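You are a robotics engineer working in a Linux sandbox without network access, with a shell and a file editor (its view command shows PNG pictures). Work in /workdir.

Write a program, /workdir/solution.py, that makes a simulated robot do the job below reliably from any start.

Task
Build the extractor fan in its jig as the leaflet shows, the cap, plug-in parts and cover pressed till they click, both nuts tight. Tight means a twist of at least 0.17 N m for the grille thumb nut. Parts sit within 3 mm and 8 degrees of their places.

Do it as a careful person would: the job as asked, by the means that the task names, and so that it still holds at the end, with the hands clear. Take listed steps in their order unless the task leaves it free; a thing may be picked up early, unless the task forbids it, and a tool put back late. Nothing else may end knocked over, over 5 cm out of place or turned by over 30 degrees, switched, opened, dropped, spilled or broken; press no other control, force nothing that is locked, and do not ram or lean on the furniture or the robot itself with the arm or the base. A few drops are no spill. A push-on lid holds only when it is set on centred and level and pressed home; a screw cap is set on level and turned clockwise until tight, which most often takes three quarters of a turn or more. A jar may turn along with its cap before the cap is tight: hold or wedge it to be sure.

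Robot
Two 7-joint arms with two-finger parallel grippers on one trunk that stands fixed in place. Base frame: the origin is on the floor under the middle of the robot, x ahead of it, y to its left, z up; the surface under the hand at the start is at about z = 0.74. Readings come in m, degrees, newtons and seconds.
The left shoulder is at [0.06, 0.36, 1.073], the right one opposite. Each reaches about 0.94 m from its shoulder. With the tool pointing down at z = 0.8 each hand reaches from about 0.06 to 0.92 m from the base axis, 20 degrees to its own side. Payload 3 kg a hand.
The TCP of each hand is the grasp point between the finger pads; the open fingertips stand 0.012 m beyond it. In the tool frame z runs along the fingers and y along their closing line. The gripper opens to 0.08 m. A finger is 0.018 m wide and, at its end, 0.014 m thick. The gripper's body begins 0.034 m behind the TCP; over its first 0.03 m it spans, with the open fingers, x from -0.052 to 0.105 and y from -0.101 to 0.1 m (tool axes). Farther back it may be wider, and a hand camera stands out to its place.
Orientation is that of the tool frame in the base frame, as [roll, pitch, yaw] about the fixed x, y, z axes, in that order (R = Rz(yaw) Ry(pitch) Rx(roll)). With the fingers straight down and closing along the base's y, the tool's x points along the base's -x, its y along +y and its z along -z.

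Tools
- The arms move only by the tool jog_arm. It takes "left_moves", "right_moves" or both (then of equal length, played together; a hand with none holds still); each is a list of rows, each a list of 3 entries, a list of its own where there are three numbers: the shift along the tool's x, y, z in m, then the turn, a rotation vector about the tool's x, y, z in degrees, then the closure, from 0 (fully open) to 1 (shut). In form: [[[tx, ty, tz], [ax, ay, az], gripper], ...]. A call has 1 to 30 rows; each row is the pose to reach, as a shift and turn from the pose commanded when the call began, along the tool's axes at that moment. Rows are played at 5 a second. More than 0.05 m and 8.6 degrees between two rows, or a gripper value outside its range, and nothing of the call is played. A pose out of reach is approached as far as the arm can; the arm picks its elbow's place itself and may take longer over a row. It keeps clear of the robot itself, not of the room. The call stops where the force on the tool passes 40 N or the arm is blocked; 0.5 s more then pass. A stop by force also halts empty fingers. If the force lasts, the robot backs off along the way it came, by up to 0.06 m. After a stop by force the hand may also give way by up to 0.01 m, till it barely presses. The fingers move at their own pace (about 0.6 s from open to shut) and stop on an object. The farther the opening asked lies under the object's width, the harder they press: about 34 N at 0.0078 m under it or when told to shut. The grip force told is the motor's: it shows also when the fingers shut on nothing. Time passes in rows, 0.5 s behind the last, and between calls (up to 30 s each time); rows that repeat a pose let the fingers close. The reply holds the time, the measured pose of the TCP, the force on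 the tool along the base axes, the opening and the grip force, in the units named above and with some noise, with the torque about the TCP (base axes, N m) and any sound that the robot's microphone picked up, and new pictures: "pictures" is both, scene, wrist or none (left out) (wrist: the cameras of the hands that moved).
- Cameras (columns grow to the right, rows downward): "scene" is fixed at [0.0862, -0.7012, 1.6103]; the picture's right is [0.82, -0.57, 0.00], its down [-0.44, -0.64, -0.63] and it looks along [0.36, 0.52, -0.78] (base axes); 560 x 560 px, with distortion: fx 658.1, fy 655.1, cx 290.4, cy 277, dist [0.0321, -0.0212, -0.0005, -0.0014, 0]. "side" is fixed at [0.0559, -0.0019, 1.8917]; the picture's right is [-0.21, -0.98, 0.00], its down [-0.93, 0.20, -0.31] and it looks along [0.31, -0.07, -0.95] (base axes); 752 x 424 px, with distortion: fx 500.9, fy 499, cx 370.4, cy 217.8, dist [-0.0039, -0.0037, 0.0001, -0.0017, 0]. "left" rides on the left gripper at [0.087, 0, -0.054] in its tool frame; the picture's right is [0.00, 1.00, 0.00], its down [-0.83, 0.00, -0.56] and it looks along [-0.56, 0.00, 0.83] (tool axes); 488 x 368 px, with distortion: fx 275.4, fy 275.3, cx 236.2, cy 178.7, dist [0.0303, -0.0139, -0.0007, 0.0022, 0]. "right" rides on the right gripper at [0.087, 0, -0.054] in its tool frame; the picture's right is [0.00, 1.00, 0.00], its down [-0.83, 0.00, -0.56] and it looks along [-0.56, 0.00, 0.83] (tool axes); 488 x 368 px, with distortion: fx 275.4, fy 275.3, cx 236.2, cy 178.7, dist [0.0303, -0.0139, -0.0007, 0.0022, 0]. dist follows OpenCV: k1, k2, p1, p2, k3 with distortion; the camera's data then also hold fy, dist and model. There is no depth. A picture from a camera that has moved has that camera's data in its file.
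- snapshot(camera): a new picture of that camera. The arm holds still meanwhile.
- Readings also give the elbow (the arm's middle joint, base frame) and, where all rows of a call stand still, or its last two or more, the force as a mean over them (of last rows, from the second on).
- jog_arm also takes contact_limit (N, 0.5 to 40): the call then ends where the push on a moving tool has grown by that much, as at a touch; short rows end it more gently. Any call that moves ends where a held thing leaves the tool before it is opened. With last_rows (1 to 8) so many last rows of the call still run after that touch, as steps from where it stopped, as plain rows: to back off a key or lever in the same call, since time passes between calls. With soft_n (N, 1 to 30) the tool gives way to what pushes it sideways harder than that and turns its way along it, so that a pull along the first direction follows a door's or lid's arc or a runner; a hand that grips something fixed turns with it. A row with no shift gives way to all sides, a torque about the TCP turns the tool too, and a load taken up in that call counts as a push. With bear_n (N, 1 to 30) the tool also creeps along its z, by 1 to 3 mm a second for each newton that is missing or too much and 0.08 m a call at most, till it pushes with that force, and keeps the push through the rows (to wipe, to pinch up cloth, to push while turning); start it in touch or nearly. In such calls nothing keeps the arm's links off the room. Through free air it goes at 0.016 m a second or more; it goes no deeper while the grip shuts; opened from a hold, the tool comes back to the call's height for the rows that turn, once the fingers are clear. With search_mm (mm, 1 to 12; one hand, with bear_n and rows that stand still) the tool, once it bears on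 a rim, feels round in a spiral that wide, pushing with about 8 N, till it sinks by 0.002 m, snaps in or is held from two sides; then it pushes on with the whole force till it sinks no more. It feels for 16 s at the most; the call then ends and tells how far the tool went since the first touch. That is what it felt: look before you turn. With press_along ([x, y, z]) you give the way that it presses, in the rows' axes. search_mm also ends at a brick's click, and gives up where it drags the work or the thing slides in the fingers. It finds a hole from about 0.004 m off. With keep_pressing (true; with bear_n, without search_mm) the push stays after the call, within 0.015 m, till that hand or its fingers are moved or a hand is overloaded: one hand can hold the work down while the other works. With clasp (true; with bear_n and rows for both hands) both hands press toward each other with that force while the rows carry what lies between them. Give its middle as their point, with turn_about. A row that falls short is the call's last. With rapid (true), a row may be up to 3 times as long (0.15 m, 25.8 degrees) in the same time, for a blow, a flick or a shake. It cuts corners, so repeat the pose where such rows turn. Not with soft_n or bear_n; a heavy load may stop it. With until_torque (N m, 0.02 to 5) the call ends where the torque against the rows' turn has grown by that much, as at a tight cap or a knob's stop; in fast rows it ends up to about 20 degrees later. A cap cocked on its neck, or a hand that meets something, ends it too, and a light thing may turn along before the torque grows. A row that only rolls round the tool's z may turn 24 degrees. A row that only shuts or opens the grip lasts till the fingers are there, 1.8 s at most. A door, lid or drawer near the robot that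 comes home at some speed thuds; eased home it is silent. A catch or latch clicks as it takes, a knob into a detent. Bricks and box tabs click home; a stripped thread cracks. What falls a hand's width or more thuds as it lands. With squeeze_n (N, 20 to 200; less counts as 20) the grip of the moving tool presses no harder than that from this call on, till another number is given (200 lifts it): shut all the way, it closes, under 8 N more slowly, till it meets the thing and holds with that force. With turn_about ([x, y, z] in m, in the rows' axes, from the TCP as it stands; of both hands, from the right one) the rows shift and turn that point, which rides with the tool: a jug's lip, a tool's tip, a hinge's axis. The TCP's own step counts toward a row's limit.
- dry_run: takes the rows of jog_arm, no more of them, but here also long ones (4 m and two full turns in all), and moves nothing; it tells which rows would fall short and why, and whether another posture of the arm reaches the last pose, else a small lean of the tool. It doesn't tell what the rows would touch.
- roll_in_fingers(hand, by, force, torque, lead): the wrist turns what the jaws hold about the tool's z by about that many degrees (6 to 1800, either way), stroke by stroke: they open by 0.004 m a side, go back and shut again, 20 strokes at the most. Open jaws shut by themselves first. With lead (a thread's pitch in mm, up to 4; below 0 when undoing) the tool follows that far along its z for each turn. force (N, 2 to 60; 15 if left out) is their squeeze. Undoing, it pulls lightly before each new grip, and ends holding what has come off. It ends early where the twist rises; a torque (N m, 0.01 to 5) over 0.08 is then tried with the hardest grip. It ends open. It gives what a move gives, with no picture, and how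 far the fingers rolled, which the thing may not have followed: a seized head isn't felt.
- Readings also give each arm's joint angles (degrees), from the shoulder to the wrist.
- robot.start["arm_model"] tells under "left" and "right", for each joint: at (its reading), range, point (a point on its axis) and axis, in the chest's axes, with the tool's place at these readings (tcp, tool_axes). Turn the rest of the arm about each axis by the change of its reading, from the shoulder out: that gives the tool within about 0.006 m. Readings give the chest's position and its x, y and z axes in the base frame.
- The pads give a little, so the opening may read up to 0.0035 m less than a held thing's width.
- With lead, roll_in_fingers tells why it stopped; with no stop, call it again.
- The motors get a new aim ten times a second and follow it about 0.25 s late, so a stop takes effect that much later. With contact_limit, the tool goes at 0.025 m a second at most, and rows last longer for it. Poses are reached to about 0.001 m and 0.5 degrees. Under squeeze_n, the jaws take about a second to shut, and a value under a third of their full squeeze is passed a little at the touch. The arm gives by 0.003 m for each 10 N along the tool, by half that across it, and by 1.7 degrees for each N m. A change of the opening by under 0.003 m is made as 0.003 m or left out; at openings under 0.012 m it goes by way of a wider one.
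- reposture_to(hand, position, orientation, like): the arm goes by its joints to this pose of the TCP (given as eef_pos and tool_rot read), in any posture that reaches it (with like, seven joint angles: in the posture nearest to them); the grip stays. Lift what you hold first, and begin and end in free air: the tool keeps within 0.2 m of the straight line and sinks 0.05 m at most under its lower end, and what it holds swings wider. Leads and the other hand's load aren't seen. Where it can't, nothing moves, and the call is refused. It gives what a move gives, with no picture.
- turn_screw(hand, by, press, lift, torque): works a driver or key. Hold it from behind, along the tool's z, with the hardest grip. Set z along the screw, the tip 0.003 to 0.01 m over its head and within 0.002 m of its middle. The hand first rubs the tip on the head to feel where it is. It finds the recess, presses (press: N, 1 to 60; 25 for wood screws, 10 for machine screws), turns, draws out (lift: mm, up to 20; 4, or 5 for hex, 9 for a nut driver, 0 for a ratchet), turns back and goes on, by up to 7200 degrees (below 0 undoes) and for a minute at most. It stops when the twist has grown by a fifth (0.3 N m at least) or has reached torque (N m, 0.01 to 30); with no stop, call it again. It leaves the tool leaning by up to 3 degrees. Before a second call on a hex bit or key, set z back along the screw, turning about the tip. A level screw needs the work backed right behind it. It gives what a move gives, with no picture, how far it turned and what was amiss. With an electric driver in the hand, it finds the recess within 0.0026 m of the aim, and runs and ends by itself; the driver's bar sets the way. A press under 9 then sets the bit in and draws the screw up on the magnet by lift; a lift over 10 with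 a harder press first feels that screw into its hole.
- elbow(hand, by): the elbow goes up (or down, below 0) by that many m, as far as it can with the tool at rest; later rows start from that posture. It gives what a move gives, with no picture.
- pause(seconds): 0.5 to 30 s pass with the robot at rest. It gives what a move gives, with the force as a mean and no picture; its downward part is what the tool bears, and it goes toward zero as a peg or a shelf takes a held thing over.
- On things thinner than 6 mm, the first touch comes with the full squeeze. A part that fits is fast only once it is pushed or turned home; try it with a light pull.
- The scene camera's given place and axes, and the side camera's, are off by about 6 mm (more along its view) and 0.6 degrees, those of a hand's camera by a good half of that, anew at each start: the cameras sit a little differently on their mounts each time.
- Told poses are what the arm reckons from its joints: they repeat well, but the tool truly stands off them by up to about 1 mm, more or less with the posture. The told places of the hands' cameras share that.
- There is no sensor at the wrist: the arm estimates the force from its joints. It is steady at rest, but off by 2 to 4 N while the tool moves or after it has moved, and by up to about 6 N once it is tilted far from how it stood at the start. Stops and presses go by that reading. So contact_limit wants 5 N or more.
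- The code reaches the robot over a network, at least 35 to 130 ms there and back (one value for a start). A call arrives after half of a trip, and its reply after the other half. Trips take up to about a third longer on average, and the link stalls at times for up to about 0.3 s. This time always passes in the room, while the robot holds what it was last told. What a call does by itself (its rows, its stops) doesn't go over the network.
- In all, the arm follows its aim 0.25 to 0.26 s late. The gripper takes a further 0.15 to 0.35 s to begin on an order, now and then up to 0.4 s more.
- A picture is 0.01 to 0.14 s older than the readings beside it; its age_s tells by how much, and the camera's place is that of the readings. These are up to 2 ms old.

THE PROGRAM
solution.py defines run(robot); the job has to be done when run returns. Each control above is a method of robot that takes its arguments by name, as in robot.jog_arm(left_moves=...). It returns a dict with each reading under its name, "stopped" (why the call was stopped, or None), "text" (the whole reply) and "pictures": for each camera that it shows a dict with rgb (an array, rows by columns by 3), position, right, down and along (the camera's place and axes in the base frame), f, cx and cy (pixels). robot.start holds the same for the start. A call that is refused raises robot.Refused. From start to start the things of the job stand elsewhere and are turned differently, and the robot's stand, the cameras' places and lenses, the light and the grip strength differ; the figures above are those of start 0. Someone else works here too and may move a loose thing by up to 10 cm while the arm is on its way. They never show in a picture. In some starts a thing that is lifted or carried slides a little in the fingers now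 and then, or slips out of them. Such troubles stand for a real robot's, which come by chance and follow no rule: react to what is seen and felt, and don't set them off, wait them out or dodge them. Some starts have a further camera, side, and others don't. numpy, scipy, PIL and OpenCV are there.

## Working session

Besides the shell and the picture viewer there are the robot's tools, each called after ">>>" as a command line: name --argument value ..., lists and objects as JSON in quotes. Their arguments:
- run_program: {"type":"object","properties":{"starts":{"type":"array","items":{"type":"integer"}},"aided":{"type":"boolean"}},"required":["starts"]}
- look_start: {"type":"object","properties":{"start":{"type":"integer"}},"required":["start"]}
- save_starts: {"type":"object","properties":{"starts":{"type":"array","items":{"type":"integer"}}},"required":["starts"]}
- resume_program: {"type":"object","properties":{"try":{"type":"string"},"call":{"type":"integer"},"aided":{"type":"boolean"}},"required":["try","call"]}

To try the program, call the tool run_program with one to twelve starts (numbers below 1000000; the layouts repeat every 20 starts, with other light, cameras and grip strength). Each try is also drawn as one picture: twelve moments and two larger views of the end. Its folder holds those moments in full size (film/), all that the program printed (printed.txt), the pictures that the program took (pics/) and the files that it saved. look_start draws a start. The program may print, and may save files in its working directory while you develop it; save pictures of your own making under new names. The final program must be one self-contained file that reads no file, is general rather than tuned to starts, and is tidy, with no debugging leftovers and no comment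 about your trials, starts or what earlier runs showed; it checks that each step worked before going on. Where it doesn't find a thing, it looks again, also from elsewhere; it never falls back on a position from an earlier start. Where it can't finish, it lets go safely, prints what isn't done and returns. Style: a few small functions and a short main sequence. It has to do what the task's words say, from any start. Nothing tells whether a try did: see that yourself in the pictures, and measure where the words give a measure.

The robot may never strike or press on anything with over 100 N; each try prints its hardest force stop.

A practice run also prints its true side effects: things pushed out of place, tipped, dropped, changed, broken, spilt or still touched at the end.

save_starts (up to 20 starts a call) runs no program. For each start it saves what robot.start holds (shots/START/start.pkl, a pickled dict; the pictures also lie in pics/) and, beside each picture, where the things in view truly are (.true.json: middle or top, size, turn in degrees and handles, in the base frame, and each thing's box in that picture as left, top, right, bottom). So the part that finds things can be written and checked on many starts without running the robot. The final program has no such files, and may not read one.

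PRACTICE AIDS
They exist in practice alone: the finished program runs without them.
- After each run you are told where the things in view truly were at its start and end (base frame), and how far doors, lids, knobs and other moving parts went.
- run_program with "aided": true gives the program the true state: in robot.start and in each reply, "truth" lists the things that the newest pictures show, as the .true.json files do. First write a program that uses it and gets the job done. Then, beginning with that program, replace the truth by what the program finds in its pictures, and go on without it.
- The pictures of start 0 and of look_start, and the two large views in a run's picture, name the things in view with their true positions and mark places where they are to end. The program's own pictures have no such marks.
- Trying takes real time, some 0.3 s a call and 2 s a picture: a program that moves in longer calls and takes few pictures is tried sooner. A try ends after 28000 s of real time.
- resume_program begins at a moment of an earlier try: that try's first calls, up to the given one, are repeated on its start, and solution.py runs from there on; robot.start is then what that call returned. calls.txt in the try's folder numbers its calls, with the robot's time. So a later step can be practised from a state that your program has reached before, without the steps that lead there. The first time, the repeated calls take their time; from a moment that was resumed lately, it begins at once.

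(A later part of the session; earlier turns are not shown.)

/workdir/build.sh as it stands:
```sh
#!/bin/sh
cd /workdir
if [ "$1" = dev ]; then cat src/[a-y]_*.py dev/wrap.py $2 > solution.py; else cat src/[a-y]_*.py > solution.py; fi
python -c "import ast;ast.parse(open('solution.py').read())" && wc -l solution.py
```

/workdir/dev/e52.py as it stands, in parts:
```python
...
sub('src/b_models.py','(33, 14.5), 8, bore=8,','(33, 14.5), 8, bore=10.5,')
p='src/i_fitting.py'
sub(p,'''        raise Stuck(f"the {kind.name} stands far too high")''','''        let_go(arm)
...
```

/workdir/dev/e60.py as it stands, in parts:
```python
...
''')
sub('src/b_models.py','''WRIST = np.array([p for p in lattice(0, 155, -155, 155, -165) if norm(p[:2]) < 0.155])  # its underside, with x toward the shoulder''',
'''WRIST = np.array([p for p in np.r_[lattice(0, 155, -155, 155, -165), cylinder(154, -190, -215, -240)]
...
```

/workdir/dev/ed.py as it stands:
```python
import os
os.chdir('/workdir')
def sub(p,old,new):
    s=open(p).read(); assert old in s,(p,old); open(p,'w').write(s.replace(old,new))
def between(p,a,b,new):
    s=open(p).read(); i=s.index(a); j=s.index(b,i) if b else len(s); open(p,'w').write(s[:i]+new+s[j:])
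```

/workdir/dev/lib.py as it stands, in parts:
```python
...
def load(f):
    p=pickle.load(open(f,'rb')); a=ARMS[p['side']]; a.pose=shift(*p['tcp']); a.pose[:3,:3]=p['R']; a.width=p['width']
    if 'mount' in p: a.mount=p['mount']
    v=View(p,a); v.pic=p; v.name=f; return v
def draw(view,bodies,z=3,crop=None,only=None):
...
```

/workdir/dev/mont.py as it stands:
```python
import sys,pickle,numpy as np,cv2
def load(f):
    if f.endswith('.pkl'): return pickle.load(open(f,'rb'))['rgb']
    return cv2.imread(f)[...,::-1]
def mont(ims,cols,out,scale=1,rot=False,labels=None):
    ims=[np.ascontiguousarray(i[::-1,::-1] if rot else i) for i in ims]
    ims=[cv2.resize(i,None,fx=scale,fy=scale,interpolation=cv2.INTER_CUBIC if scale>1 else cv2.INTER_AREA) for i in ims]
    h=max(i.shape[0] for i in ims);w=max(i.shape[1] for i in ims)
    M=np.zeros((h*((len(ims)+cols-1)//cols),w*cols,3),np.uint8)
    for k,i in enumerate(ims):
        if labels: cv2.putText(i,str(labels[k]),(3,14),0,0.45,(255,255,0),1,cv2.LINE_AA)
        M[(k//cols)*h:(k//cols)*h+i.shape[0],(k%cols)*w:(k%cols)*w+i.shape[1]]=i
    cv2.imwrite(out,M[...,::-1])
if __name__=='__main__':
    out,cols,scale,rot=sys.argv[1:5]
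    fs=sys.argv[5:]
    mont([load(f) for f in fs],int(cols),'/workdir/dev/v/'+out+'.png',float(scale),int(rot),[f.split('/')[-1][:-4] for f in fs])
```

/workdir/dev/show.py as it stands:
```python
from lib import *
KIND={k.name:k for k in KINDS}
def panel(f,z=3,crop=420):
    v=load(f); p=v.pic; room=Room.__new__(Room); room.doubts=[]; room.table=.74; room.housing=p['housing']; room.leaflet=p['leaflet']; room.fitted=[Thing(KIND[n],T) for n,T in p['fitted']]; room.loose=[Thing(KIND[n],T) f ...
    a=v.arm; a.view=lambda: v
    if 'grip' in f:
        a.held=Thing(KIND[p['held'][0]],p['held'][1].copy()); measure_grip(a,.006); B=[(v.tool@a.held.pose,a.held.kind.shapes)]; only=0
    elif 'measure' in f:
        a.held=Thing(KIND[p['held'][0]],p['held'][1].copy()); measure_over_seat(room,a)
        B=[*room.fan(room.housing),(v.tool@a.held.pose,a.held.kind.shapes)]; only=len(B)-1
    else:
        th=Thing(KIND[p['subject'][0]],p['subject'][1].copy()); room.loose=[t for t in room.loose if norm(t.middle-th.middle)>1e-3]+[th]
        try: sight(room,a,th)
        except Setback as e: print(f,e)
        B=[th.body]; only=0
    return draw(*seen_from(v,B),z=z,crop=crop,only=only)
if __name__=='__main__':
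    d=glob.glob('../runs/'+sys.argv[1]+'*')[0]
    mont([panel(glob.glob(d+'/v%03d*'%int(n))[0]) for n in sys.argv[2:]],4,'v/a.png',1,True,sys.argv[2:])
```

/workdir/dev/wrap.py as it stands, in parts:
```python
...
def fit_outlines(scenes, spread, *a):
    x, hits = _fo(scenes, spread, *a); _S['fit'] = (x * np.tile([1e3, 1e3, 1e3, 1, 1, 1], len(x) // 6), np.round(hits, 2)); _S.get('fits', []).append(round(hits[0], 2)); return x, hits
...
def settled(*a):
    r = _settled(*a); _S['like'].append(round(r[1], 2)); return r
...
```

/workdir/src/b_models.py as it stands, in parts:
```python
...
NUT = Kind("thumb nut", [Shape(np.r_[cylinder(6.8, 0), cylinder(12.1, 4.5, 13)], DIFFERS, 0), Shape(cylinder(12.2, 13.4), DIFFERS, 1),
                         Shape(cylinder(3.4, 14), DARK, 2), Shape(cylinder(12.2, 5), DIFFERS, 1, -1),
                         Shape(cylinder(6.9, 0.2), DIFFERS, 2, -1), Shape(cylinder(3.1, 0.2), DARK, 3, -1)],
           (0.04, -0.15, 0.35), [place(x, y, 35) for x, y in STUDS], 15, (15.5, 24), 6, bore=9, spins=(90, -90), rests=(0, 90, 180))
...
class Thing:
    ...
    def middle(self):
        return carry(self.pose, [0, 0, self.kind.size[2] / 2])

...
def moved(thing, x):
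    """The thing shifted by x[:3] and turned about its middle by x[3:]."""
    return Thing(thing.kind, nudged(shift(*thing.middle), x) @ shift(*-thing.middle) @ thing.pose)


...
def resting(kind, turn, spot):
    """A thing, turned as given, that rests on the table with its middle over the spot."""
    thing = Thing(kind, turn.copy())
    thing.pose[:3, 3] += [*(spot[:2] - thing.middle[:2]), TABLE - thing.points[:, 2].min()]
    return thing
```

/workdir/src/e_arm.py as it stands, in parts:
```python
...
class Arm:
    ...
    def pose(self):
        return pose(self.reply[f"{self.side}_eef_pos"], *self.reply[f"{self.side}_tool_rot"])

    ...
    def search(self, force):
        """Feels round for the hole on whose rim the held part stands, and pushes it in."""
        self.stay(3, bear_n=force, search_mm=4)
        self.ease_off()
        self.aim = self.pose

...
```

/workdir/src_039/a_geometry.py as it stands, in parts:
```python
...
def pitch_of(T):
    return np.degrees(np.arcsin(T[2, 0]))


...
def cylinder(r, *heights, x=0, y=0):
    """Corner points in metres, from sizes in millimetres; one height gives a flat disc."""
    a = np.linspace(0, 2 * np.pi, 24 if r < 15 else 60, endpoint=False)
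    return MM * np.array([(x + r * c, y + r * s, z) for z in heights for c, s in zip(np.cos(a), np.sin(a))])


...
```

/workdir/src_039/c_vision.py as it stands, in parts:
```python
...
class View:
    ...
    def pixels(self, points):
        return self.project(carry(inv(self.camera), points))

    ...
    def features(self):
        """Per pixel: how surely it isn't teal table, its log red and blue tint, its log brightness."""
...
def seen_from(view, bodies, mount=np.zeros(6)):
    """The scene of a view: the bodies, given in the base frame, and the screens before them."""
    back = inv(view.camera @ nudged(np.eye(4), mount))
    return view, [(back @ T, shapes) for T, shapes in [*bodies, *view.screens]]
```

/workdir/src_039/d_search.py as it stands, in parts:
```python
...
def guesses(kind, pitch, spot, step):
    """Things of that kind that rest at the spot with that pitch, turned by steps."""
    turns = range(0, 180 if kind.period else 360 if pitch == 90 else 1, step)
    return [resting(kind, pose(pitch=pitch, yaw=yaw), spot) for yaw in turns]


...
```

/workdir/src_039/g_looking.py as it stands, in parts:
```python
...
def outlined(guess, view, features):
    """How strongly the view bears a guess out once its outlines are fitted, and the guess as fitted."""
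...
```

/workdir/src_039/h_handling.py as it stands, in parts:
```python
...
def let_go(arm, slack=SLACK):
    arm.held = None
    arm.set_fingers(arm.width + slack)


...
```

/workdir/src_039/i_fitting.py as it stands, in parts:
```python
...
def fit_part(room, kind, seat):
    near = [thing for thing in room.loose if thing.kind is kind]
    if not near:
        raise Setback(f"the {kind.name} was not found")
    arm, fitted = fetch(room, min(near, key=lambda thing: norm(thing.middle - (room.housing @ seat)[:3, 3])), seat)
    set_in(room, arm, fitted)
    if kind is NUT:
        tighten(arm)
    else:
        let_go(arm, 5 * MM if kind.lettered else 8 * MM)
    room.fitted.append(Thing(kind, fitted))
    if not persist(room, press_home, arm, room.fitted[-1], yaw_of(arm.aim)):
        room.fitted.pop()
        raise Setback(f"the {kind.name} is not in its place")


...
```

>>> resume_program --try "041_start210" --call 178 --aided true

```text
start 210: the program ran to its end; ended at 339 s after 2 calls; force stops 0; side effects: none; picture: runs/043_start210/film.png
truly, at the start (base frame, m): fan motor middle [0.519, 0.264, 0.775], turned -55.0 degrees; fan impeller middle [0.408, 0.188, 0.753], turned 135.0 degrees; capacitor middle [0.392, 0.048, 0.753], turned -86.0 degrees; grille spacer middle [0.726, -0.359, 0.755], turned 109.0 degrees; grille spacer middle [0.419, -0.346, 0.755], turned 43.0 degrees; fan grille middle [0.703, 0.303, 0.749], turned 46.0 degrees; shaft cap middle [0.354, 0.069, 0.747], turned 73.0 degrees; timer module middle [0.48, -0.182, 0.748], turned 38.0 degrees; damp sensor middle [0.355, -0.231, 0.748], turned 26.0 degrees; terminal block middle [0.482, -0.374, 0.747], turned 9.0 degrees; wiring cover middle [0.564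, -0.239, 0.756], turned 176.0 degrees; grille thumb nut middle [0.396, -0.275, 0.747], turned 30.0 degrees; grille thumb nut middle [0.665, -0.096, 0.747], turned 10.0 degrees; fan housing middle [0.545, 0.0, 0.807], turned -90.0 degrees
truly, at the end (base frame, m): fan motor middle [0.544, 0.022, 0.812], turned -68.0 degrees; fan impeller middle [0.544, 0.016, 0.824], turned 142.0 degrees; capacitor middle [0.392, 0.048, 0.753], turned -86.0 degrees; grille spacer middle [0.726, -0.359, 0.755], turned 109.0 degrees; grille spacer middle [0.419, -0.346, 0.755], turned 43.0 degrees; fan grille middle [0.703, 0.303, 0.749], turned 46.0 degrees; shaft cap middle [0.544, 0.007, 0.841], turned 92.0 degrees; timer module middle [0.48, -0.182, 0.748], turned 38.0 degrees; damp sensor middle [0.355, -0.231, 0.748], turned 26.0 degrees; terminal block middle [0.482, -0.374, 0.747], turned 9.0 degrees; wiring cover middle [0.564, -0.239, 0.756], turned 176.0 degrees; grille thumb nut middle [0.396, -0.275, 0.747], turned 30.0 degrees; grille thumb nut middle [0.665, -0.096, 0.747], turned 10.0 degrees; fan housing middle [0.545, 0.0, 0.807], turned -90.0 degrees; extractor fan leaflet middle [0.84, -0.054, 0.873], turned -81.0 degrees
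open 337.7 [0.5431, 0.0247, 0.8396] 0.0261 [1.8, -1.1, 1.3] [('fan motor', [0.544, 0.027, 0.798], 2), ('fan impeller', [0.544, 0.028, 0.812], 2), ('shaft cap', [0.544, 0.028, 0.832], 2)] []
up 338.8 [0.5431, 0.0245, 0.8629] 0.0261 [0.2, 1.0, 0.7] [('fan motor', [0.544, 0.022, 0.812], 27), ('fan impeller', [0.544, 0.016, 0.824], 27), ('shaft cap', [0.544, 0.007, 0.841], 27)] []
```

```bash
cd /workdir && ls runs/043_start210/pics | head; python - <<'EOF'
import glob,cv2,numpy as np
F=sorted(glob.glob('runs/043_start210/pics/*left.png'))[-2:]
ims=[cv2.resize((255*(cv2.imread(f)[90:300,116:356]/255.)**.55).astype('u1'),None,fx=2.5,fy=2.5,interpolation=cv2.INTER_CUBIC) for f in F]
cv2.imwrite('dev/v/a.png',np.hstack(ims))
EOF
python - <<'EOF'
import re,glob
# cap: TCP height at touch, pressed, eased, let go; width held
for f in sorted(glob.glob('/workdir/runs/04[01]_start*/log.txt')):
    t=open(f).read(); t=t[t.rfind('PART shaft cap'):]; t=t[:t.find('HOME shaft cap')]
    g=lambda k:[(float(m.group(1).split()[2]),m.group(2)) for m in re.finditer(k+r'\S* +\[(.*?)\] \[.*?\] w(\S+)',t)][-1]
    print(f[18+4:18+7],f.split('start')[1][:3],g('feel<set_in'),g('bear<set_in'),g('ease_off<set_in'),g('let_go'))
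EOF
```

```text
215_left.json
215_left.png
216_left.json
216_left.png
t19 191 (839.2, '18.5') (835.2, '18.2') (835.2, '18.2') (835.1, '26.2')
t19 192 (839.1, '19.1') (837.8, '19.1') (837.7, '19.1') (836.8, '27.0')
t19 193 (838.7, '18.9') (835.4, '18.7') (835.8, '18.7') (835.7, '26.7')
t19 194 (839.2, '18.9') (837.7, '19.2') (837.6, '18.9') (836.6, '27.0')
t19 195 (838.7, '19.0') (834.6, '19.0') (834.7, '18.7') (860.4, '37.1')
t19 196 (839.3, '19.0') (838.0, '19.0') (838.1, '19.0') (837.1, '26.9')
t19 197 (839.1, '18.8') (835.0, '18.5') (835.2, '18.5') (835.2, '26.5')
t19 198 (838.7, '18.6') (835.0, '18.3') (835.5, '18.3') (835.7, '26.4')
t19 199 (840.0, '18.0') (838.5, '18.0') (838.5, '18.0') (837.5, '26.4')
t20 200 (839.3, '18.9') (837.9, '18.9') (838.0, '18.9') (838.0, '26.9')
t20 201 (839.4, '18.7') (834.9, '18.5') (835.2, '18.5') (835.2, '26.5')
t20 202 (839.2, '18.0') (838.1, '18.0') (838.0, '18.0') (837.0, '25.8')
t20 203 (839.0, '18.6') (835.0, '18.3') (835.1, '18.3') (835.1, '26.1')
t20 204 (839.4, '18.1') (838.0, '18.1') (838.1, '18.1') (837.3, '26.0')
t20 205 (839.2, '18.3') (835.4, '18.3') (835.7, '18.3') (835.7, '26.3')
t20 206 (839.4, '18.9') (838.0, '18.9') (838.1, '18.9') (838.1, '26.9')
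t20 207 (838.8, '18.6') (835.9, '18.2') (836.1, '18.2') (836.0, '26.2')
t20 208 (839.4, '18.4') (838.0, '18.4') (838.2, '18.4') (836.8, '26.2')
t20 209 (839.4, '19.0') (838.3, '19.0') (838.3, '19.0') (837.0, '27.0')
t21 210 (839.1, '18.3') (837.9, '18.3') (839.2, '18.3') (839.6, '26.1')
t21 211 (839.0, '18.5') (835.3, '18.3') (835.2, '18.3') (835.2, '26.4')
t21 212 (839.9, '18.9') (838.3, '18.9') (838.4, '18.9') (837.6, '26.7')
t21 213 (839.0, '18.6') (837.6, '18.6') (837.7, '18.6') (837.1, '26.7')
t21 214 (838.9, '19.1') (834.8, '19.1') (834.9, '19.1') (834.9, '27.1')
```

View /workdir/dev/v/a.png

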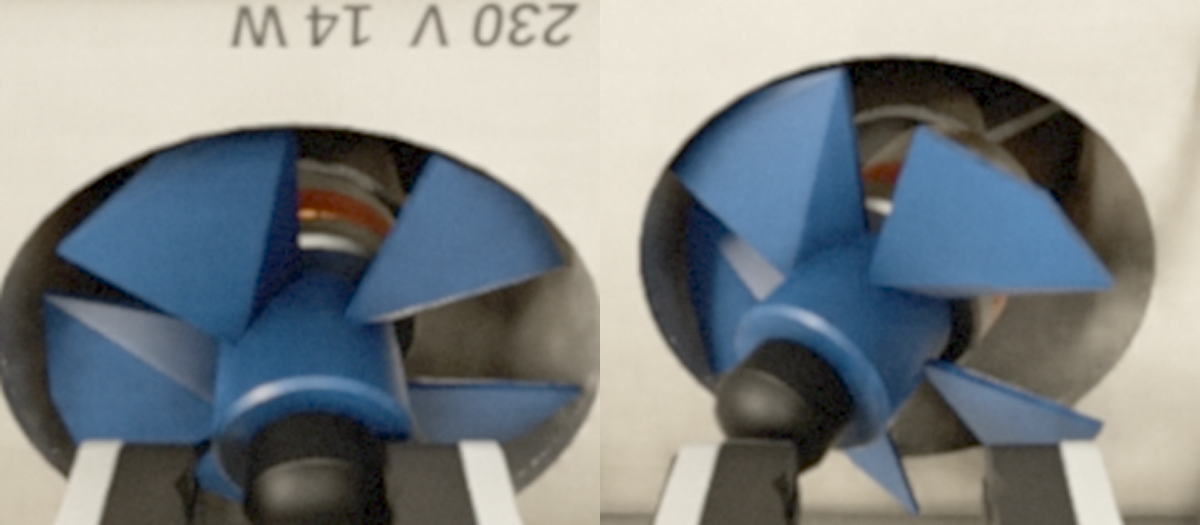

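```bash
cd /workdir && cat > solution.py <<'EOF'
import numpy as np
def run(robot):
    def show(tag, r):
        print(tag, r['clock'], r['left_eef_pos'], r['left_width'], r['left_ft_force'], [(t['name'], t['centre'], t['tilt']) for t in r.get('truth', []) if t['name'] in ('fan motor', 'shaft cap')], [l for l in r['text'].split('\n') if l.startswith('heard')])
    g = 1 - 0.0383 / 0.08
    show('open', robot.jog_arm(left_moves=[[[0, 0, 0], [0, 0, 0], g]] * 3, pictures='wrist'))
    show('up', robot.jog_arm(left_moves=[[[0, 0, -0.0115], [0, 0, 0], g], [[0, 0, -0.023], [0, 0, 0], g]], pictures='wrist'))
EOF
```

```text
(no output)
```

>>> resume_program --try "041_start210" --call 178 --aided true

```text
start 210: the program ran to its end; ended at 339 s after 2 calls; force stops 0; side effects: none; picture: runs/044_start210/film.png
truly, at the start (base frame, m): fan motor middle [0.519, 0.264, 0.775], turned -55.0 degrees; fan impeller middle [0.408, 0.188, 0.753], turned 135.0 degrees; capacitor middle [0.392, 0.048, 0.753], turned -86.0 degrees; grille spacer middle [0.726, -0.359, 0.755], turned 109.0 degrees; grille spacer middle [0.419, -0.346, 0.755], turned 43.0 degrees; fan grille middle [0.703, 0.303, 0.749], turned 46.0 degrees; shaft cap middle [0.354, 0.069, 0.747], turned 73.0 degrees; timer module middle [0.48, -0.182, 0.748], turned 38.0 degrees; damp sensor middle [0.355, -0.231, 0.748], turned 26.0 degrees; terminal block middle [0.482, -0.374, 0.747], turned 9.0 degrees; wiring cover middle [0.564, -0.239, 0.756], turned 176.0 degrees; grille thumb nut middle [0.396, -0.275, 0.747], turned 30.0 degrees; grille thumb nut middle [0.665, -0.096, 0.747], turned 10.0 degrees; fan housing middle [0.545, 0.0, 0.807], turned -90.0 degrees
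truly, at the end (base frame, m): fan motor middle [0.545, 0.025, 0.797], turned -75.0 degrees; fan impeller middle [0.545, 0.025, 0.81], turned 135.0 degrees; capacitor middle [0.392, 0.048, 0.753], turned -86.0 degrees; grille spacer middle [0.726, -0.359, 0.755], turned 109.0 degrees; grille spacer middle [0.419, -0.346, 0.755], turned 43.0 degrees; fan grille middle [0.703, 0.303, 0.749], turned 46.0 degrees; shaft cap middle [0.545, 0.025, 0.83], turned 87.0 degrees; timer module middle [0.48, -0.182, 0.748], turned 38.0 degrees; damp sensor middle [0.355, -0.231, 0.748], turned 26.0 degrees; terminal block middle [0.482, -0.374, 0.747], turned 9.0 degrees; wiring cover middle [0.564, -0.239, 0.756], turned 176.0 degrees; grille thumb nut middle [0.396, -0.275, 0.747], turned 30.0 degrees; grille thumb nut middle [0.665, -0.096, 0.747], turned 10.0 degrees; fan housing middle [0.544, 0.0, 0.807], turned -90.0 degrees; extractor fan leaflet middle [0.84, -0.054, 0.873], turned -81.0 degrees
open 337.7 [0.5431, 0.0248, 0.84] 0.0383 [2.4, -0.5, 2.8] [('fan motor', [0.545, 0.025, 0.797], 0), ('shaft cap', [0.545, 0.025, 0.83], 0)] []
up 338.8 [0.5427, 0.0251, 0.8632] 0.0383 [0.8, 1.0, 0.8] [('fan motor', [0.545, 0.025, 0.797], 0), ('shaft cap', [0.545, 0.025, 0.83], 0)] []
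```

```bash
cd /workdir/dev && cat > e62.py <<'EOF'
from ed import *
sub('src/i_fitting.py','''        let_go(arm, 5 * MM if kind.lettered else 8 * MM)''','''        let_go(arm, 5 * MM if kind.lettered else 20 * MM)  # widely where there is room, as a part may cling to a pad''')
EOF
python e62.py; cd ..; ./build.sh dev; F='s/ miss \[[^]]*\]//; s/ q \[[^]]*\]//; s/the force on the tool changed.*//'; grep -B7 "SETBACK.*met something" runs/041_start207/log.txt | grep -v "route" | sed "$F" | cut -c1-170; sed -n '/SETBACK.*nut slipped/,$p' runs/041_start207/log.txt | grep -E "SIGHT|STOCK|SETBACK|PLAN" | cut -c1-170 | head -24
```

```text
1515 solution.py
 260.5    . r stay<view<sight              [ 572.8 -388.2  801.2] [180.0, 29.9, 157.9] w25.8 g0 F [1.8, -0.2, -1.3] 
 260.5 SIGHT v034 damp sensor like 0.71 n 1 hits [0.74 0.72] up 0 moved [-0.19 -0.3 ] 
 260.5 LETTER v034 damp sensor up 0 1.469
 261.4    . r follow<go<take               [ 572.7 -388.7  780.9] [-179.9, 29.9, 159.7] w25.8 g0 F [0.6, 1.5, -0.4] 
 263.4    . r feel<take<fetch              [ 573.2 -388.7  755.7] [-180.0, 29.9, 159.6] w25.8 g0 F [0.0, -0.3, 0.4] stopped in row 5 (right hand): 
 263.4 SETBACK Setback the hand met something on its way to the damp sensor
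--
1432.5 PLAN fetch 2 None None 
1432.5 PLAN way_aside 64 left [ 350.51 -123.05  754.5 ] twist -72 pitch -0 ease 1.00 bonus 0.00 
1436.0    . l stay<view<sight              [ 350.3 -123.3  800.2] [179.9, 0.0, 4.2] w23.9 g0 F [-0.4, 0.0, 0.2] 
1436.0 SIGHT v152 thumb nut like 0.36 n 15 hits [0.62 0.6 ] up 0 moved [0.53 0.03] 
1438.8    . l follow<go<take               [ 351.2 -123.9  780.1] [179.9, 0.0, 4.3] w23.9 g0 F [-0.2, 0.7, -0.7] 
1440.6    . l feel<take<move_aside         [ 350.3 -124.1  762.5] [-180.0, 0.0, 3.7] w23.9 g0 F [-0.5, -1.3, 0.0] stopped in row 6 (left hand): 
1440.6 SETBACK Setback the hand met something on its way to the thumb nut
1217.2 SETBACK Setback the thumb nut slipped out of the fingers
1274.5 STOCK 1 clutter [] [('thumb nut', 0.343, -0.117, 1)]
1274.5 PLAN fetch 96 left [ 343.37 -117.09  755.5 ] twist -1 pitch -0 ease 1.00 bonus -0.02 then ease 1.00 twist -14
1282.5 SIGHT v124 thumb nut like 0.56 n 15 hits [0.32 0.37] up 1 moved [0. 0.] 
1282.5 SETBACK Setback the thumb nut is not where it was
1343.8 STOCK 1 clutter [] [('thumb nut', 0.344, -0.117, 1)]
1343.8 PLAN fetch 96 left [ 343.52 -117.43  755.5 ] twist 14 pitch -0 ease 1.00 bonus -0.02 then ease 1.00 twist -14
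1351.3 SIGHT v137 thumb nut like 0.65 n 15 hits [0.41 0.41] up 0 moved [-0.56  4.73] 
1351.3 PLAN fetch 2 left [ 333.46 -112.45  757.2 ] twist 103 pitch -30 ease 1.00 bonus 0.00 
1358.9 SIGHT v138 thumb nut like 0.42 n 15 hits [0.13 0.22] up 0 moved [0. 0.] 
1358.9 SETBACK Setback the thumb nut is not where it was
1423.9 STOCK 1 clutter [] [('thumb nut', 0.344, -0.118, 1)]
1423.9 PLAN fetch 96 left [ 344.04 -117.69  755.5 ] twist -76 pitch -0 ease 1.00 bonus -0.02 then ease 1.00 twist -14
1432.5 SIGHT v151 thumb nut like 0.52 n 15 hits [0.34 0.39] up 0 moved [ 6.47 -5.37] 
1432.5 PLAN fetch 2 None None 
1432.5 PLAN way_aside 64 left [ 350.51 -123.05  754.5 ] twist -72 pitch -0 ease 1.00 bonus 0.00 
1436.0 SIGHT v152 thumb nut like 0.36 n 15 hits [0.62 0.6 ] up 0 moved [0.53 0.03] 
1440.6 SETBACK Setback the hand met something on its way to the thumb nut
1503.1 STOCK 1 clutter [] [('thumb nut', 0.344, -0.118, 1)]
1503.1 PLAN fetch 96 left [ 343.59 -118.11  755.5 ] twist -91 pitch -0 ease 1.00 bonus -0.02 then ease 1.00 twist -14
1510.7 SIGHT v165 thumb nut like 0.44 n 15 hits [0.4  0.42] up -1 moved [-1.41 -1.72] 
1510.7 PLAN fetch 8 left [ 337.88 -119.84  756.5 ] twist 105 pitch -30 ease 1.00 bonus 0.00 
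1521.7 SIGHT v166 thumb nut like 0.53 n 15 hits [0.8  0.31] up -1 moved [ 0.36 -0.45] 
1527.8 PLAN set_down 263 left [532.74 404.23 758.64] twist 100 pitch 52 ease 1.00 bonus 3.23 
```

```bash
cd /workdir/dev && cat > t_.py <<'EOF'
from lib import *
out=[]
for n in (124,137,151,165,166):
    f=glob.glob('../runs/041_start207/v%03d*'%n)[0]; v=load(f); c=v.pixels(np.array([0.3405,-0.12,0.747]))
    im=(255*(v.pic['rgb']/255.)**.65).astype('u1'); out.append(cv2.resize(cv2.getRectSubPix(im,(110,110),tuple(map(float,c))),None,fx=2.4,fy=2.4,interpolation=cv2.INTER_CUBIC))
cv2.imwrite('v/a.png',np.hstack(out)[...,::-1])
EOF
python t_.py; rm t_.py; grep -h "feel<take" ../runs/0{30,31,33,37,40,41}_start*/log.txt | grep -c "stopped in"; grep -h "feel<take" ../runs/0{30,31,33,37,40,41}_start*/log.txt | wc -l;  grep -H "feel<take" ../runs/0{30,31,33,37,40,41}_start*/log.txt | grep "stopped in" | sed 's/ q \[[^]]*\]//; s/the force on the tool changed.*//' | cut -c8-190
```

```text
3
1333
/031_start149/log.txt: 819.8    . l feel<take<fetch              [668.3 224.  779.7] [-179.2, 30.0, -118.9] w25.2 F [2.1, 3.3, 0.3] miss [ 1.   2.7 23.2] the left forearm leant on som
/041_start207/log.txt: 263.4    . r feel<take<fetch              [ 573.2 -388.7  755.7] [-180.0, 29.9, 159.6] w25.8 g0 F [0.0, -0.3, 0.4] miss [-0.9 -0.2 -0.8] stopped in row 5 (right
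/041_start207/log.txt:1440.6    . l feel<take<move_aside         [ 350.3 -124.1  762.5] [-180.0, 0.0, 3.7] w23.9 g0 F [-0.5, -1.3, 0.0] miss [-0.7 -1.1  8. ] stopped in row 6 (left ha
```

View /workdir/dev/v/a.png

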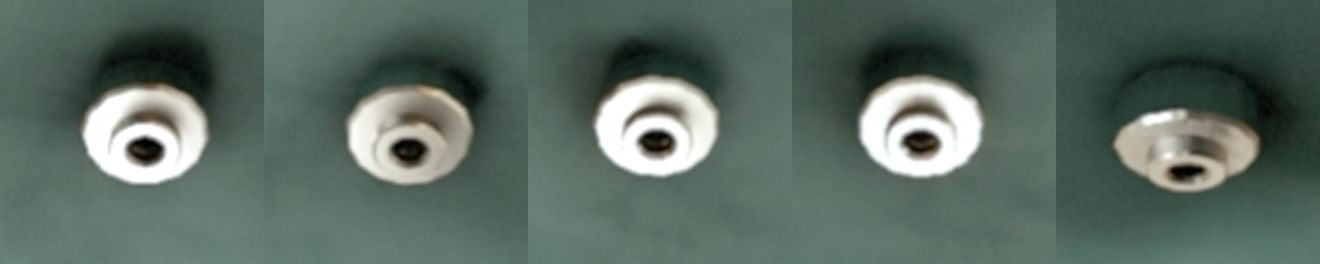

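```bash
cd /workdir/dev && cat d14.py | head -40; cat > t_.py <<'EOF'
from lib import *
KIND={k.name:k for k in KINDS}
for n in (124,137,151,165):
    f=glob.glob('../runs/041_start207/v%03d*'%n)[0]; v=load(f); th=Thing(NUT,v.pic['subject'][1]); F=v.features()
    print(n,'survey',th.middle[:2]*1e3)
    g=guesses(NUT,180,th.middle,30)[0]; s=settled(g,[v],[F])[0]
    for name,q in (('guess',g),('settled',s)):
        sc,t=outlined(q,v,F); print('  ',name,q.middle[:2]*1e3,'->',t.middle[:2]*1e3,round(sc,2))
    R=[]
    for dx,dy in product(range(-8,9,2),repeat=2):
        q=moved(g,[dx*MM,dy*MM,0,0,0,0]); x,h=fit_outlines(lambda x:[seen_from(v,[moved(q,x).body])],[.001,.001,0,0,0,0],(4,3,2,2)); R.append((h[0],*(moved(q,x).middle[:2]*1e3)))
    R=np.array(sorted(R)[::-1]); print('   grid',R[0],'basin',(norm(R[:,1:]-R[0,1:],axis=1)<.5).sum(), 'score',round(outlined(resting(NUT,pose(pitch=180),R[0,1:]*MM),v,F)[0],2))
EOF
OMP_NUM_THREADS=1 python t_.py
```

```text
from show import *
import multiprocessing as mp, lib
cv2.setNumThreads(1)
G=sight.__globals__
def one(f):
    v=load(f); p=v.pic; room=Room.__new__(Room); room.doubts=[]; room.table=.74; room.housing=p['housing']; room.leaflet=p['leaflet']; room.fitted=[Thing(KIND[n],T) for n,T in p['fitted']]
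    a=v.arm; a.view=lambda: v
    th=Thing(KIND[p['subject'][0]],p['subject'][1].copy()); th.pose=resting(th.kind,th.pose,th.middle).pose; P0=th.pose.copy(); m0=th.middle
    H=[]; room.loose=[t for t in (Thing(KIND[n],T) for n,T in p['loose']) if norm(t.middle-th.middle)>3e-3]+[th]
    fo=G['outlined']
    def spy(*a):
        r=fo(*a); H.append(r); return r
    G['outlined']=spy; t0=time.time()
    try: sight(room,a,th); ok=True
    except Setback: ok=False
    G['outlined']=fo
    c=[t for t in p['truth'] or [] if t['name']==tname(th.kind)]
    t=min(c,key=lambda t:norm(th.middle-t['centre'])) if c else None
    err=norm((th.middle-t['centre'])[:2])*1e3 if t else -1
    S=np.array([s for s,_ in H]); S[2:]-=.1; b=H[S.argmax()][1]
    diff=np.array([g.kind is not b.kind or g.pose[:3,2]@b.pose[:3,2]<.7 for _,g in H])
    return dict(f=f[8:26],kind=th.kind.name,ok=ok,err=err,S=S.max(),margin=S.max()-(S[diff].max() if diff.any() else -1),turn=norm(rotation_vector(th.pose@inv(P0))),up0=P0[2,2],up=th.pose[2,2],tilt=t and t['tilt'],t=time.time()-t0,bk=b.kind.name,lettered=th.kind.lettered)
if __name__=='__main__':
    fs=[f for a in sys.argv[1:] for f in sorted(glob.glob('../runs/%s*/v*sight.pkl'%a))]
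    with mp.Pool(2) as p: R=p.map(one,fs)
    pickle.dump(R,open('v/sights.pkl','wb'))
    for r in R:
        wrong=r['tilt'] is not None and not r['lettered'] and r['kind']!='spacer' and abs(np.cos(np.radians(r['tilt']))-r['up'])>.5
        if not r['ok'] or r['err']>3 or r['S']<.35 or r['turn']>15 or (r['margin']<.08 and r['kind']!='spacer') or wrong:
            print(r['f'][:3]+r['f'][9:],r['kind'][:7],'' if r['ok'] else 'NO '+r['bk'][:7],'err %.1f S %.2f m %.2f turn %.0f'%(r['err'],r['S'],r['margin'],r['turn']),'up %.0f>%.0f'%(r['up0'],r['up']),r['tilt'],'WRONG'*bool(wrong))
    print(len(R),np.mean([r['t'] for r in R]),max(r['t'] for r in R))
124 survey [ 343.37 -117.09]
   guess [ 343.37 -117.09] -> [ 343.22 -119.31] -0.33
   settled [ 346.65 -115.45] -> [ 346.96 -111.54] -0.07
   grid [   0.52  343.36 -120.34] basin 6 score -0.06
137 survey [ 343.52 -117.43]
   guess [ 343.52 -117.43] -> [ 343.47 -119.18] 0.05
   settled [ 342.98 -123.84] -> [ 343.01 -123.91] -0.21
   grid [   0.54  345.81 -113.23] basin 1 score 0.08
151 survey [ 344.04 -117.69]
   guess [ 344.04 -117.69] -> [ 342.49 -119.21] 0.12
   settled [ 343.07 -119.07] -> [ 342.39 -119.27] 0.02
   grid [   0.56  342.51 -119.43] basin 7 score 0.07
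165 survey [ 343.59 -118.11]
   guess [ 343.59 -118.11] -> [ 342.28 -119.81] 0.05
   settled [ 338.46 -118.6 ] -> [ 342.18 -119.84] 0.23
   grid [   0.57  342.18 -119.9 ] basin 5 score 0.22
```

```bash
cd /workdir/dev && cat > t_.py <<'EOF'
from lib import *
out=[]
for n in (124,151,165,166):
    f=glob.glob('../runs/041_start207/v%03d*'%n)[0]; v=load(f); th=resting(NUT,pose(pitch=180),np.array([342.6,-119.7])*MM)
    x,h=fit_outlines(lambda x:[seen_from(v,[moved(th,x).body])],[.001,.001,0.001,0,0,0],(4,3,2,2)); print(x[:3]*1e3,h)
    out.append(draw(*seen_from(v,[moved(th,x).body]),z=4,crop=320,only=0))
cv2.imwrite('v/a.png',np.hstack(out)[...,::-1])
EOF
OMP_NUM_THREADS=1 python t_.py
```

```text
[ 0.46 -0.91 -0.02] [np.float64(0.4860877684407096), np.float64(0.0)]
[-0.22  0.36 -0.04] [np.float64(0.504204843635738), np.float64(0.0)]
[-0.53 -0.13 -0.19] [np.float64(0.5621378180901991), np.float64(0.0)]
[-0.45 -0.5   0.25] [np.float64(0.7717677109157839), np.float64(0.0)]
```

View /workdir/dev/v/a.png

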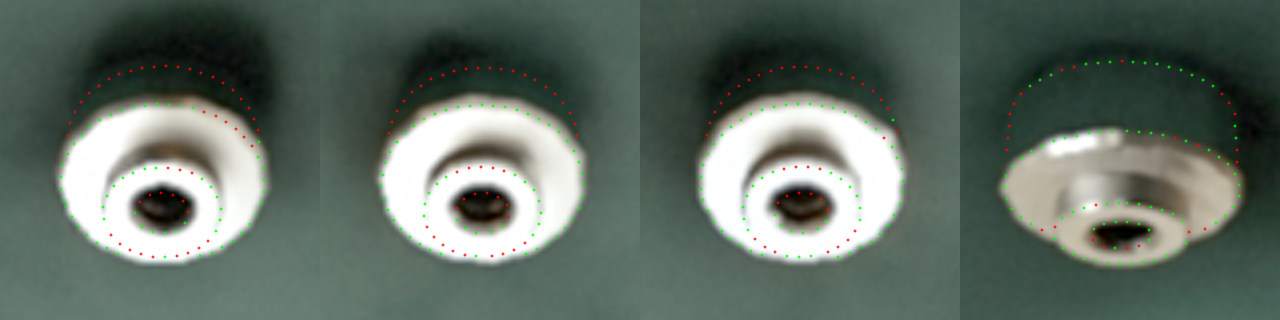

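```bash
cd /workdir/dev && cat > t_.py <<'EOF'
from lib import *
import re
V=[]
for f in glob.glob('../runs/0[2-4]*/log.txt'):
    for l in open(f):
        m=re.search(r'SIGHT (v\d+) thumb nut.* up -1 moved \[(.*?)\]',l)
        if m:
            g=glob.glob(f[:-7]+m.group(1)+'*')
            if g:
                v=load(g[0]); V.append((g[0][8:26],v,Thing(NUT,v.pic['subject'][1]).middle[:2]+MM*np.array(m.group(2).split(),float)))
for n in (124,137,151):
    f=glob.glob('../runs/041_start207/v%03d*'%n)[0]; V.append((f[8:26],load(f),np.array([342.6,-119.7])*MM))
def hits(p):
    rf,zf,rc,zc,rh,zh=p; sh=NUT.shapes[:3]+[Shape(cylinder(rf,zf),DIFFERS,1,-1),Shape(cylinder(rc,zc),DIFFERS,2,-1),Shape(cylinder(rh,zh),DARK,3,-1)]; H=[]
    for _,v,c in V:
        th=resting(NUT,pose(pitch=180),c); H.append(fit_outlines(lambda x:[seen_from(v,[(moved(th,x).pose,sh)])],[.001,.001,0,0,0,0],(4,3,2,2))[1][0])
    return np.array(H)
p=np.array([12.2,5,6.9,.2,3.1,.2]); h0=hits(p); best=h0.mean()
for it in range(4):
    for k in range(6):
        for d in (.5,-.5,.25,-.25):
            q=p.copy(); q[k]+=d; h=hits(q).mean()
            if h>best+.001: best,p=h,q
print(p); [print(n,round(a,2),round(b,2),round(pitch_of(v.tool))) for (n,v,_),a,b in zip(V,h0,hits(p))]
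EOF
OMP_NUM_THREADS=1 python t_.py
```

```text
[12.2   5.    7.4   0.45  3.35  0.7 ]
039_start183/v233_ 0.55 0.59 0
039_start183/v234_ 0.32 0.24 -30
039_start186/v282_ 0.28 0.33 0
039_start186/v283_ 0.33 0.35 -30
027_start122/v199_ 0.43 0.46 -30
027_start122/v200_ 0.5 0.46 -30
039_start190/v380_ 0.78 0.79 0
039_start190/v381_ 0.76 0.69 -30
039_start190/v416_ 0.77 0.86 0
039_start190/v417_ 0.61 0.7 -30
041_start207/v165_ 0.57 0.62 0
041_start207/v166_ 0.79 0.66 -30
041_start207/v124_ 0.48 0.61 0
041_start207/v137_ 0.45 0.6 0
041_start207/v151_ 0.5 0.66 0
```

```bash
cd /workdir/dev && sed -i '/^p=np.array/,$d' t_.py && cat >> t_.py <<'EOF'
sh=NUT.shapes[:3]+[Shape(cylinder(12.2,5),DIFFERS,1,-1),Shape(cylinder(7.3,.4),DIFFERS,2,-1),Shape(cylinder(3.3,.6),DARK,3,-1)]; out=[]
for n,v,c in V[:6]+V[6:10:2]:
    th=resting(NUT,pose(pitch=180),c); x,h=fit_outlines(lambda x:[seen_from(v,[(moved(th,x).pose,sh)])],[.001,.001,0,0,0,0],(4,3,2,2))
    out.append(draw(*seen_from(v,[(moved(th,x).pose,sh)]),z=3,crop=250,only=0))
cv2.imwrite('v/a.png',np.vstack([np.hstack(out[:4]),np.hstack(out[4:])])[...,::-1])
EOF
OMP_NUM_THREADS=1 python t_.py
```

```text
(no output)
```

View /workdir/dev/v/a.png

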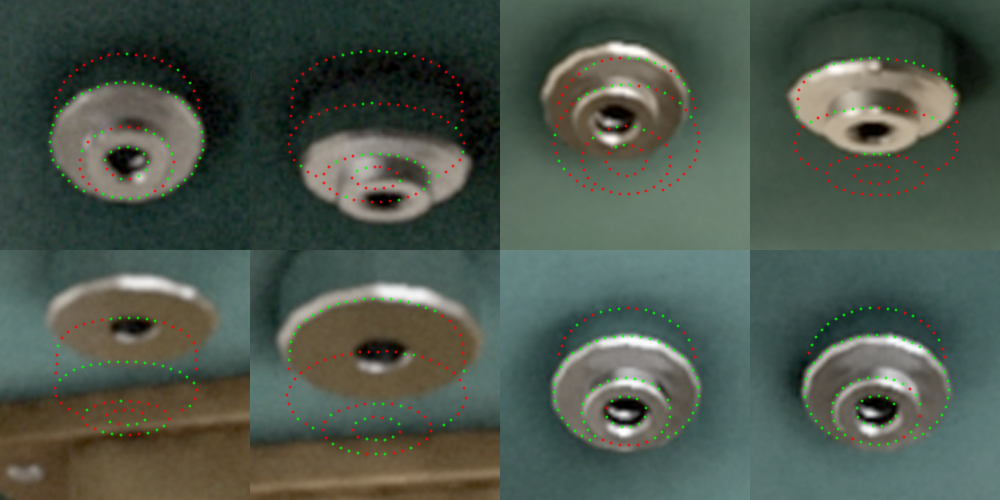

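```bash
cd /workdir/dev && grep -h -E "(SIGHT|GRIP) v(233|234|235)" ../runs/039_start183/log.txt | cut -c1-160; grep -h -E "(SIGHT|GRIP) v(282|283|284)" ../runs/039_start186/log.txt | cut -c1-160; grep -h "SIGHT.*thumb nut" ../runs/0{30,31,33,37,39}_start*/log.txt | python -c "
import sys,re,numpy as np
E=[];H=[]
for l in sys.stdin:
    m=re.search(r'hits \[(.*?)\] up (\S+) .*err \[(.*?)\]',l)
    if m: E.append(np.linalg.norm(np.array(m.group(3).split(),float)[:2])); H.append(max(map(float,m.group(1).split())))
print(len(E),np.percentile(E,[50,90,95,99,100]),np.percentile(H,[0,5,10,50]))"
```

```text
2185.7 SIGHT v233 thumb nut like 0.45 n 15 hits [0.45 0.46] up -1 moved [-0.11 -0.01] err [ 0.3 -0.7  0. ] yaw -141.0 tilt 180
2191.7 SIGHT v234 thumb nut like 0.35 n 15 hits [0.64 0.31] up -1 moved [ 0.86 -0.33] err [ 1.2 -1.1  0. ] yaw -141.0 tilt 180
2198.3 GRIP v235 thumb nut [ 0.64 -0.07  0.  ] hit 0.69 err [ 0.7 -0.1 -0.3] yaw -141.0 tilt 180
2270.6 SIGHT v282 thumb nut like 0.65 n 15 hits [0.66 0.66] up -1 moved [0.64 0.12] 
2276.7 SIGHT v283 thumb nut like 0.58 n 15 hits [0.8  0.39] up -1 moved [-0.24  0.08] 
2283.4 GRIP v284 thumb nut [ 0.59 -0.02  0.  ] hit 0.56 err [-0.8 -0.5 -0.3] yaw 167.0 tilt 180
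127 [ 0.80622577  1.39068217  1.72379941  2.2630359  28.0585103 ] [0.05 0.66 0.75 0.92]
```

```bash
cd /workdir/dev && sed -i '/^sh=NUT.shapes/,$d' t_.py && cat >> t_.py <<'EOF'
V=[x for x in V if not x[0].startswith('027')]
for _,v,_c in V: v.arm=types.SimpleNamespace(mount=v.pic['mount'])
p=np.array([12.2,5,6.9,.2,3.1,.2]); h0=hits(p); best=h0.mean()
for it in range(4):
    for k in range(6):
        for d in (.5,-.5,.25,-.25):
            q=p.copy(); q[k]+=d; h=hits(q).mean()
            if h>best+.001: best,p=h,q
print(p); print(h0.round(2)); print(hits(p).round(2)); print(hits([12.2,5,7.2,.5,3.3,.6]).round(2))
EOF
OMP_NUM_THREADS=1 python t_.py
```

```text
[12.45  4.5   6.65 -0.05  3.6   0.2 ]
[0.58 0.6  0.7  0.79 0.78 0.76 0.77 0.61 0.57 0.79 0.48 0.45 0.5 ]
[0.68 0.6  0.71 0.83 0.81 0.8  0.89 0.69 0.6  0.81 0.58 0.57 0.62]
[0.53 0.63 0.75 0.69 0.81 0.68 0.84 0.69 0.61 0.61 0.53 0.56 0.61]
```

```bash
cd /workdir/dev && rm t_.py && cat > e63.py <<'EOF'
from ed import *
sub('src/b_models.py','Shape(cylinder(12.2, 5), DIFFERS, 1, -1)','Shape(cylinder(12.4, 4.5), DIFFERS, 1, -1)')
sub('src/b_models.py','Shape(cylinder(6.9, 0.2), DIFFERS, 2, -1), Shape(cylinder(3.1, 0.2), DARK, 3, -1)','Shape(cylinder(6.7, 0), DIFFERS, 2, -1), Shape(cylinder(3.6, 0.2), DARK, 3, -1)')
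EOF
python e63.py; cd ..; ./build.sh dev
```

```text
1515 solution.py
```

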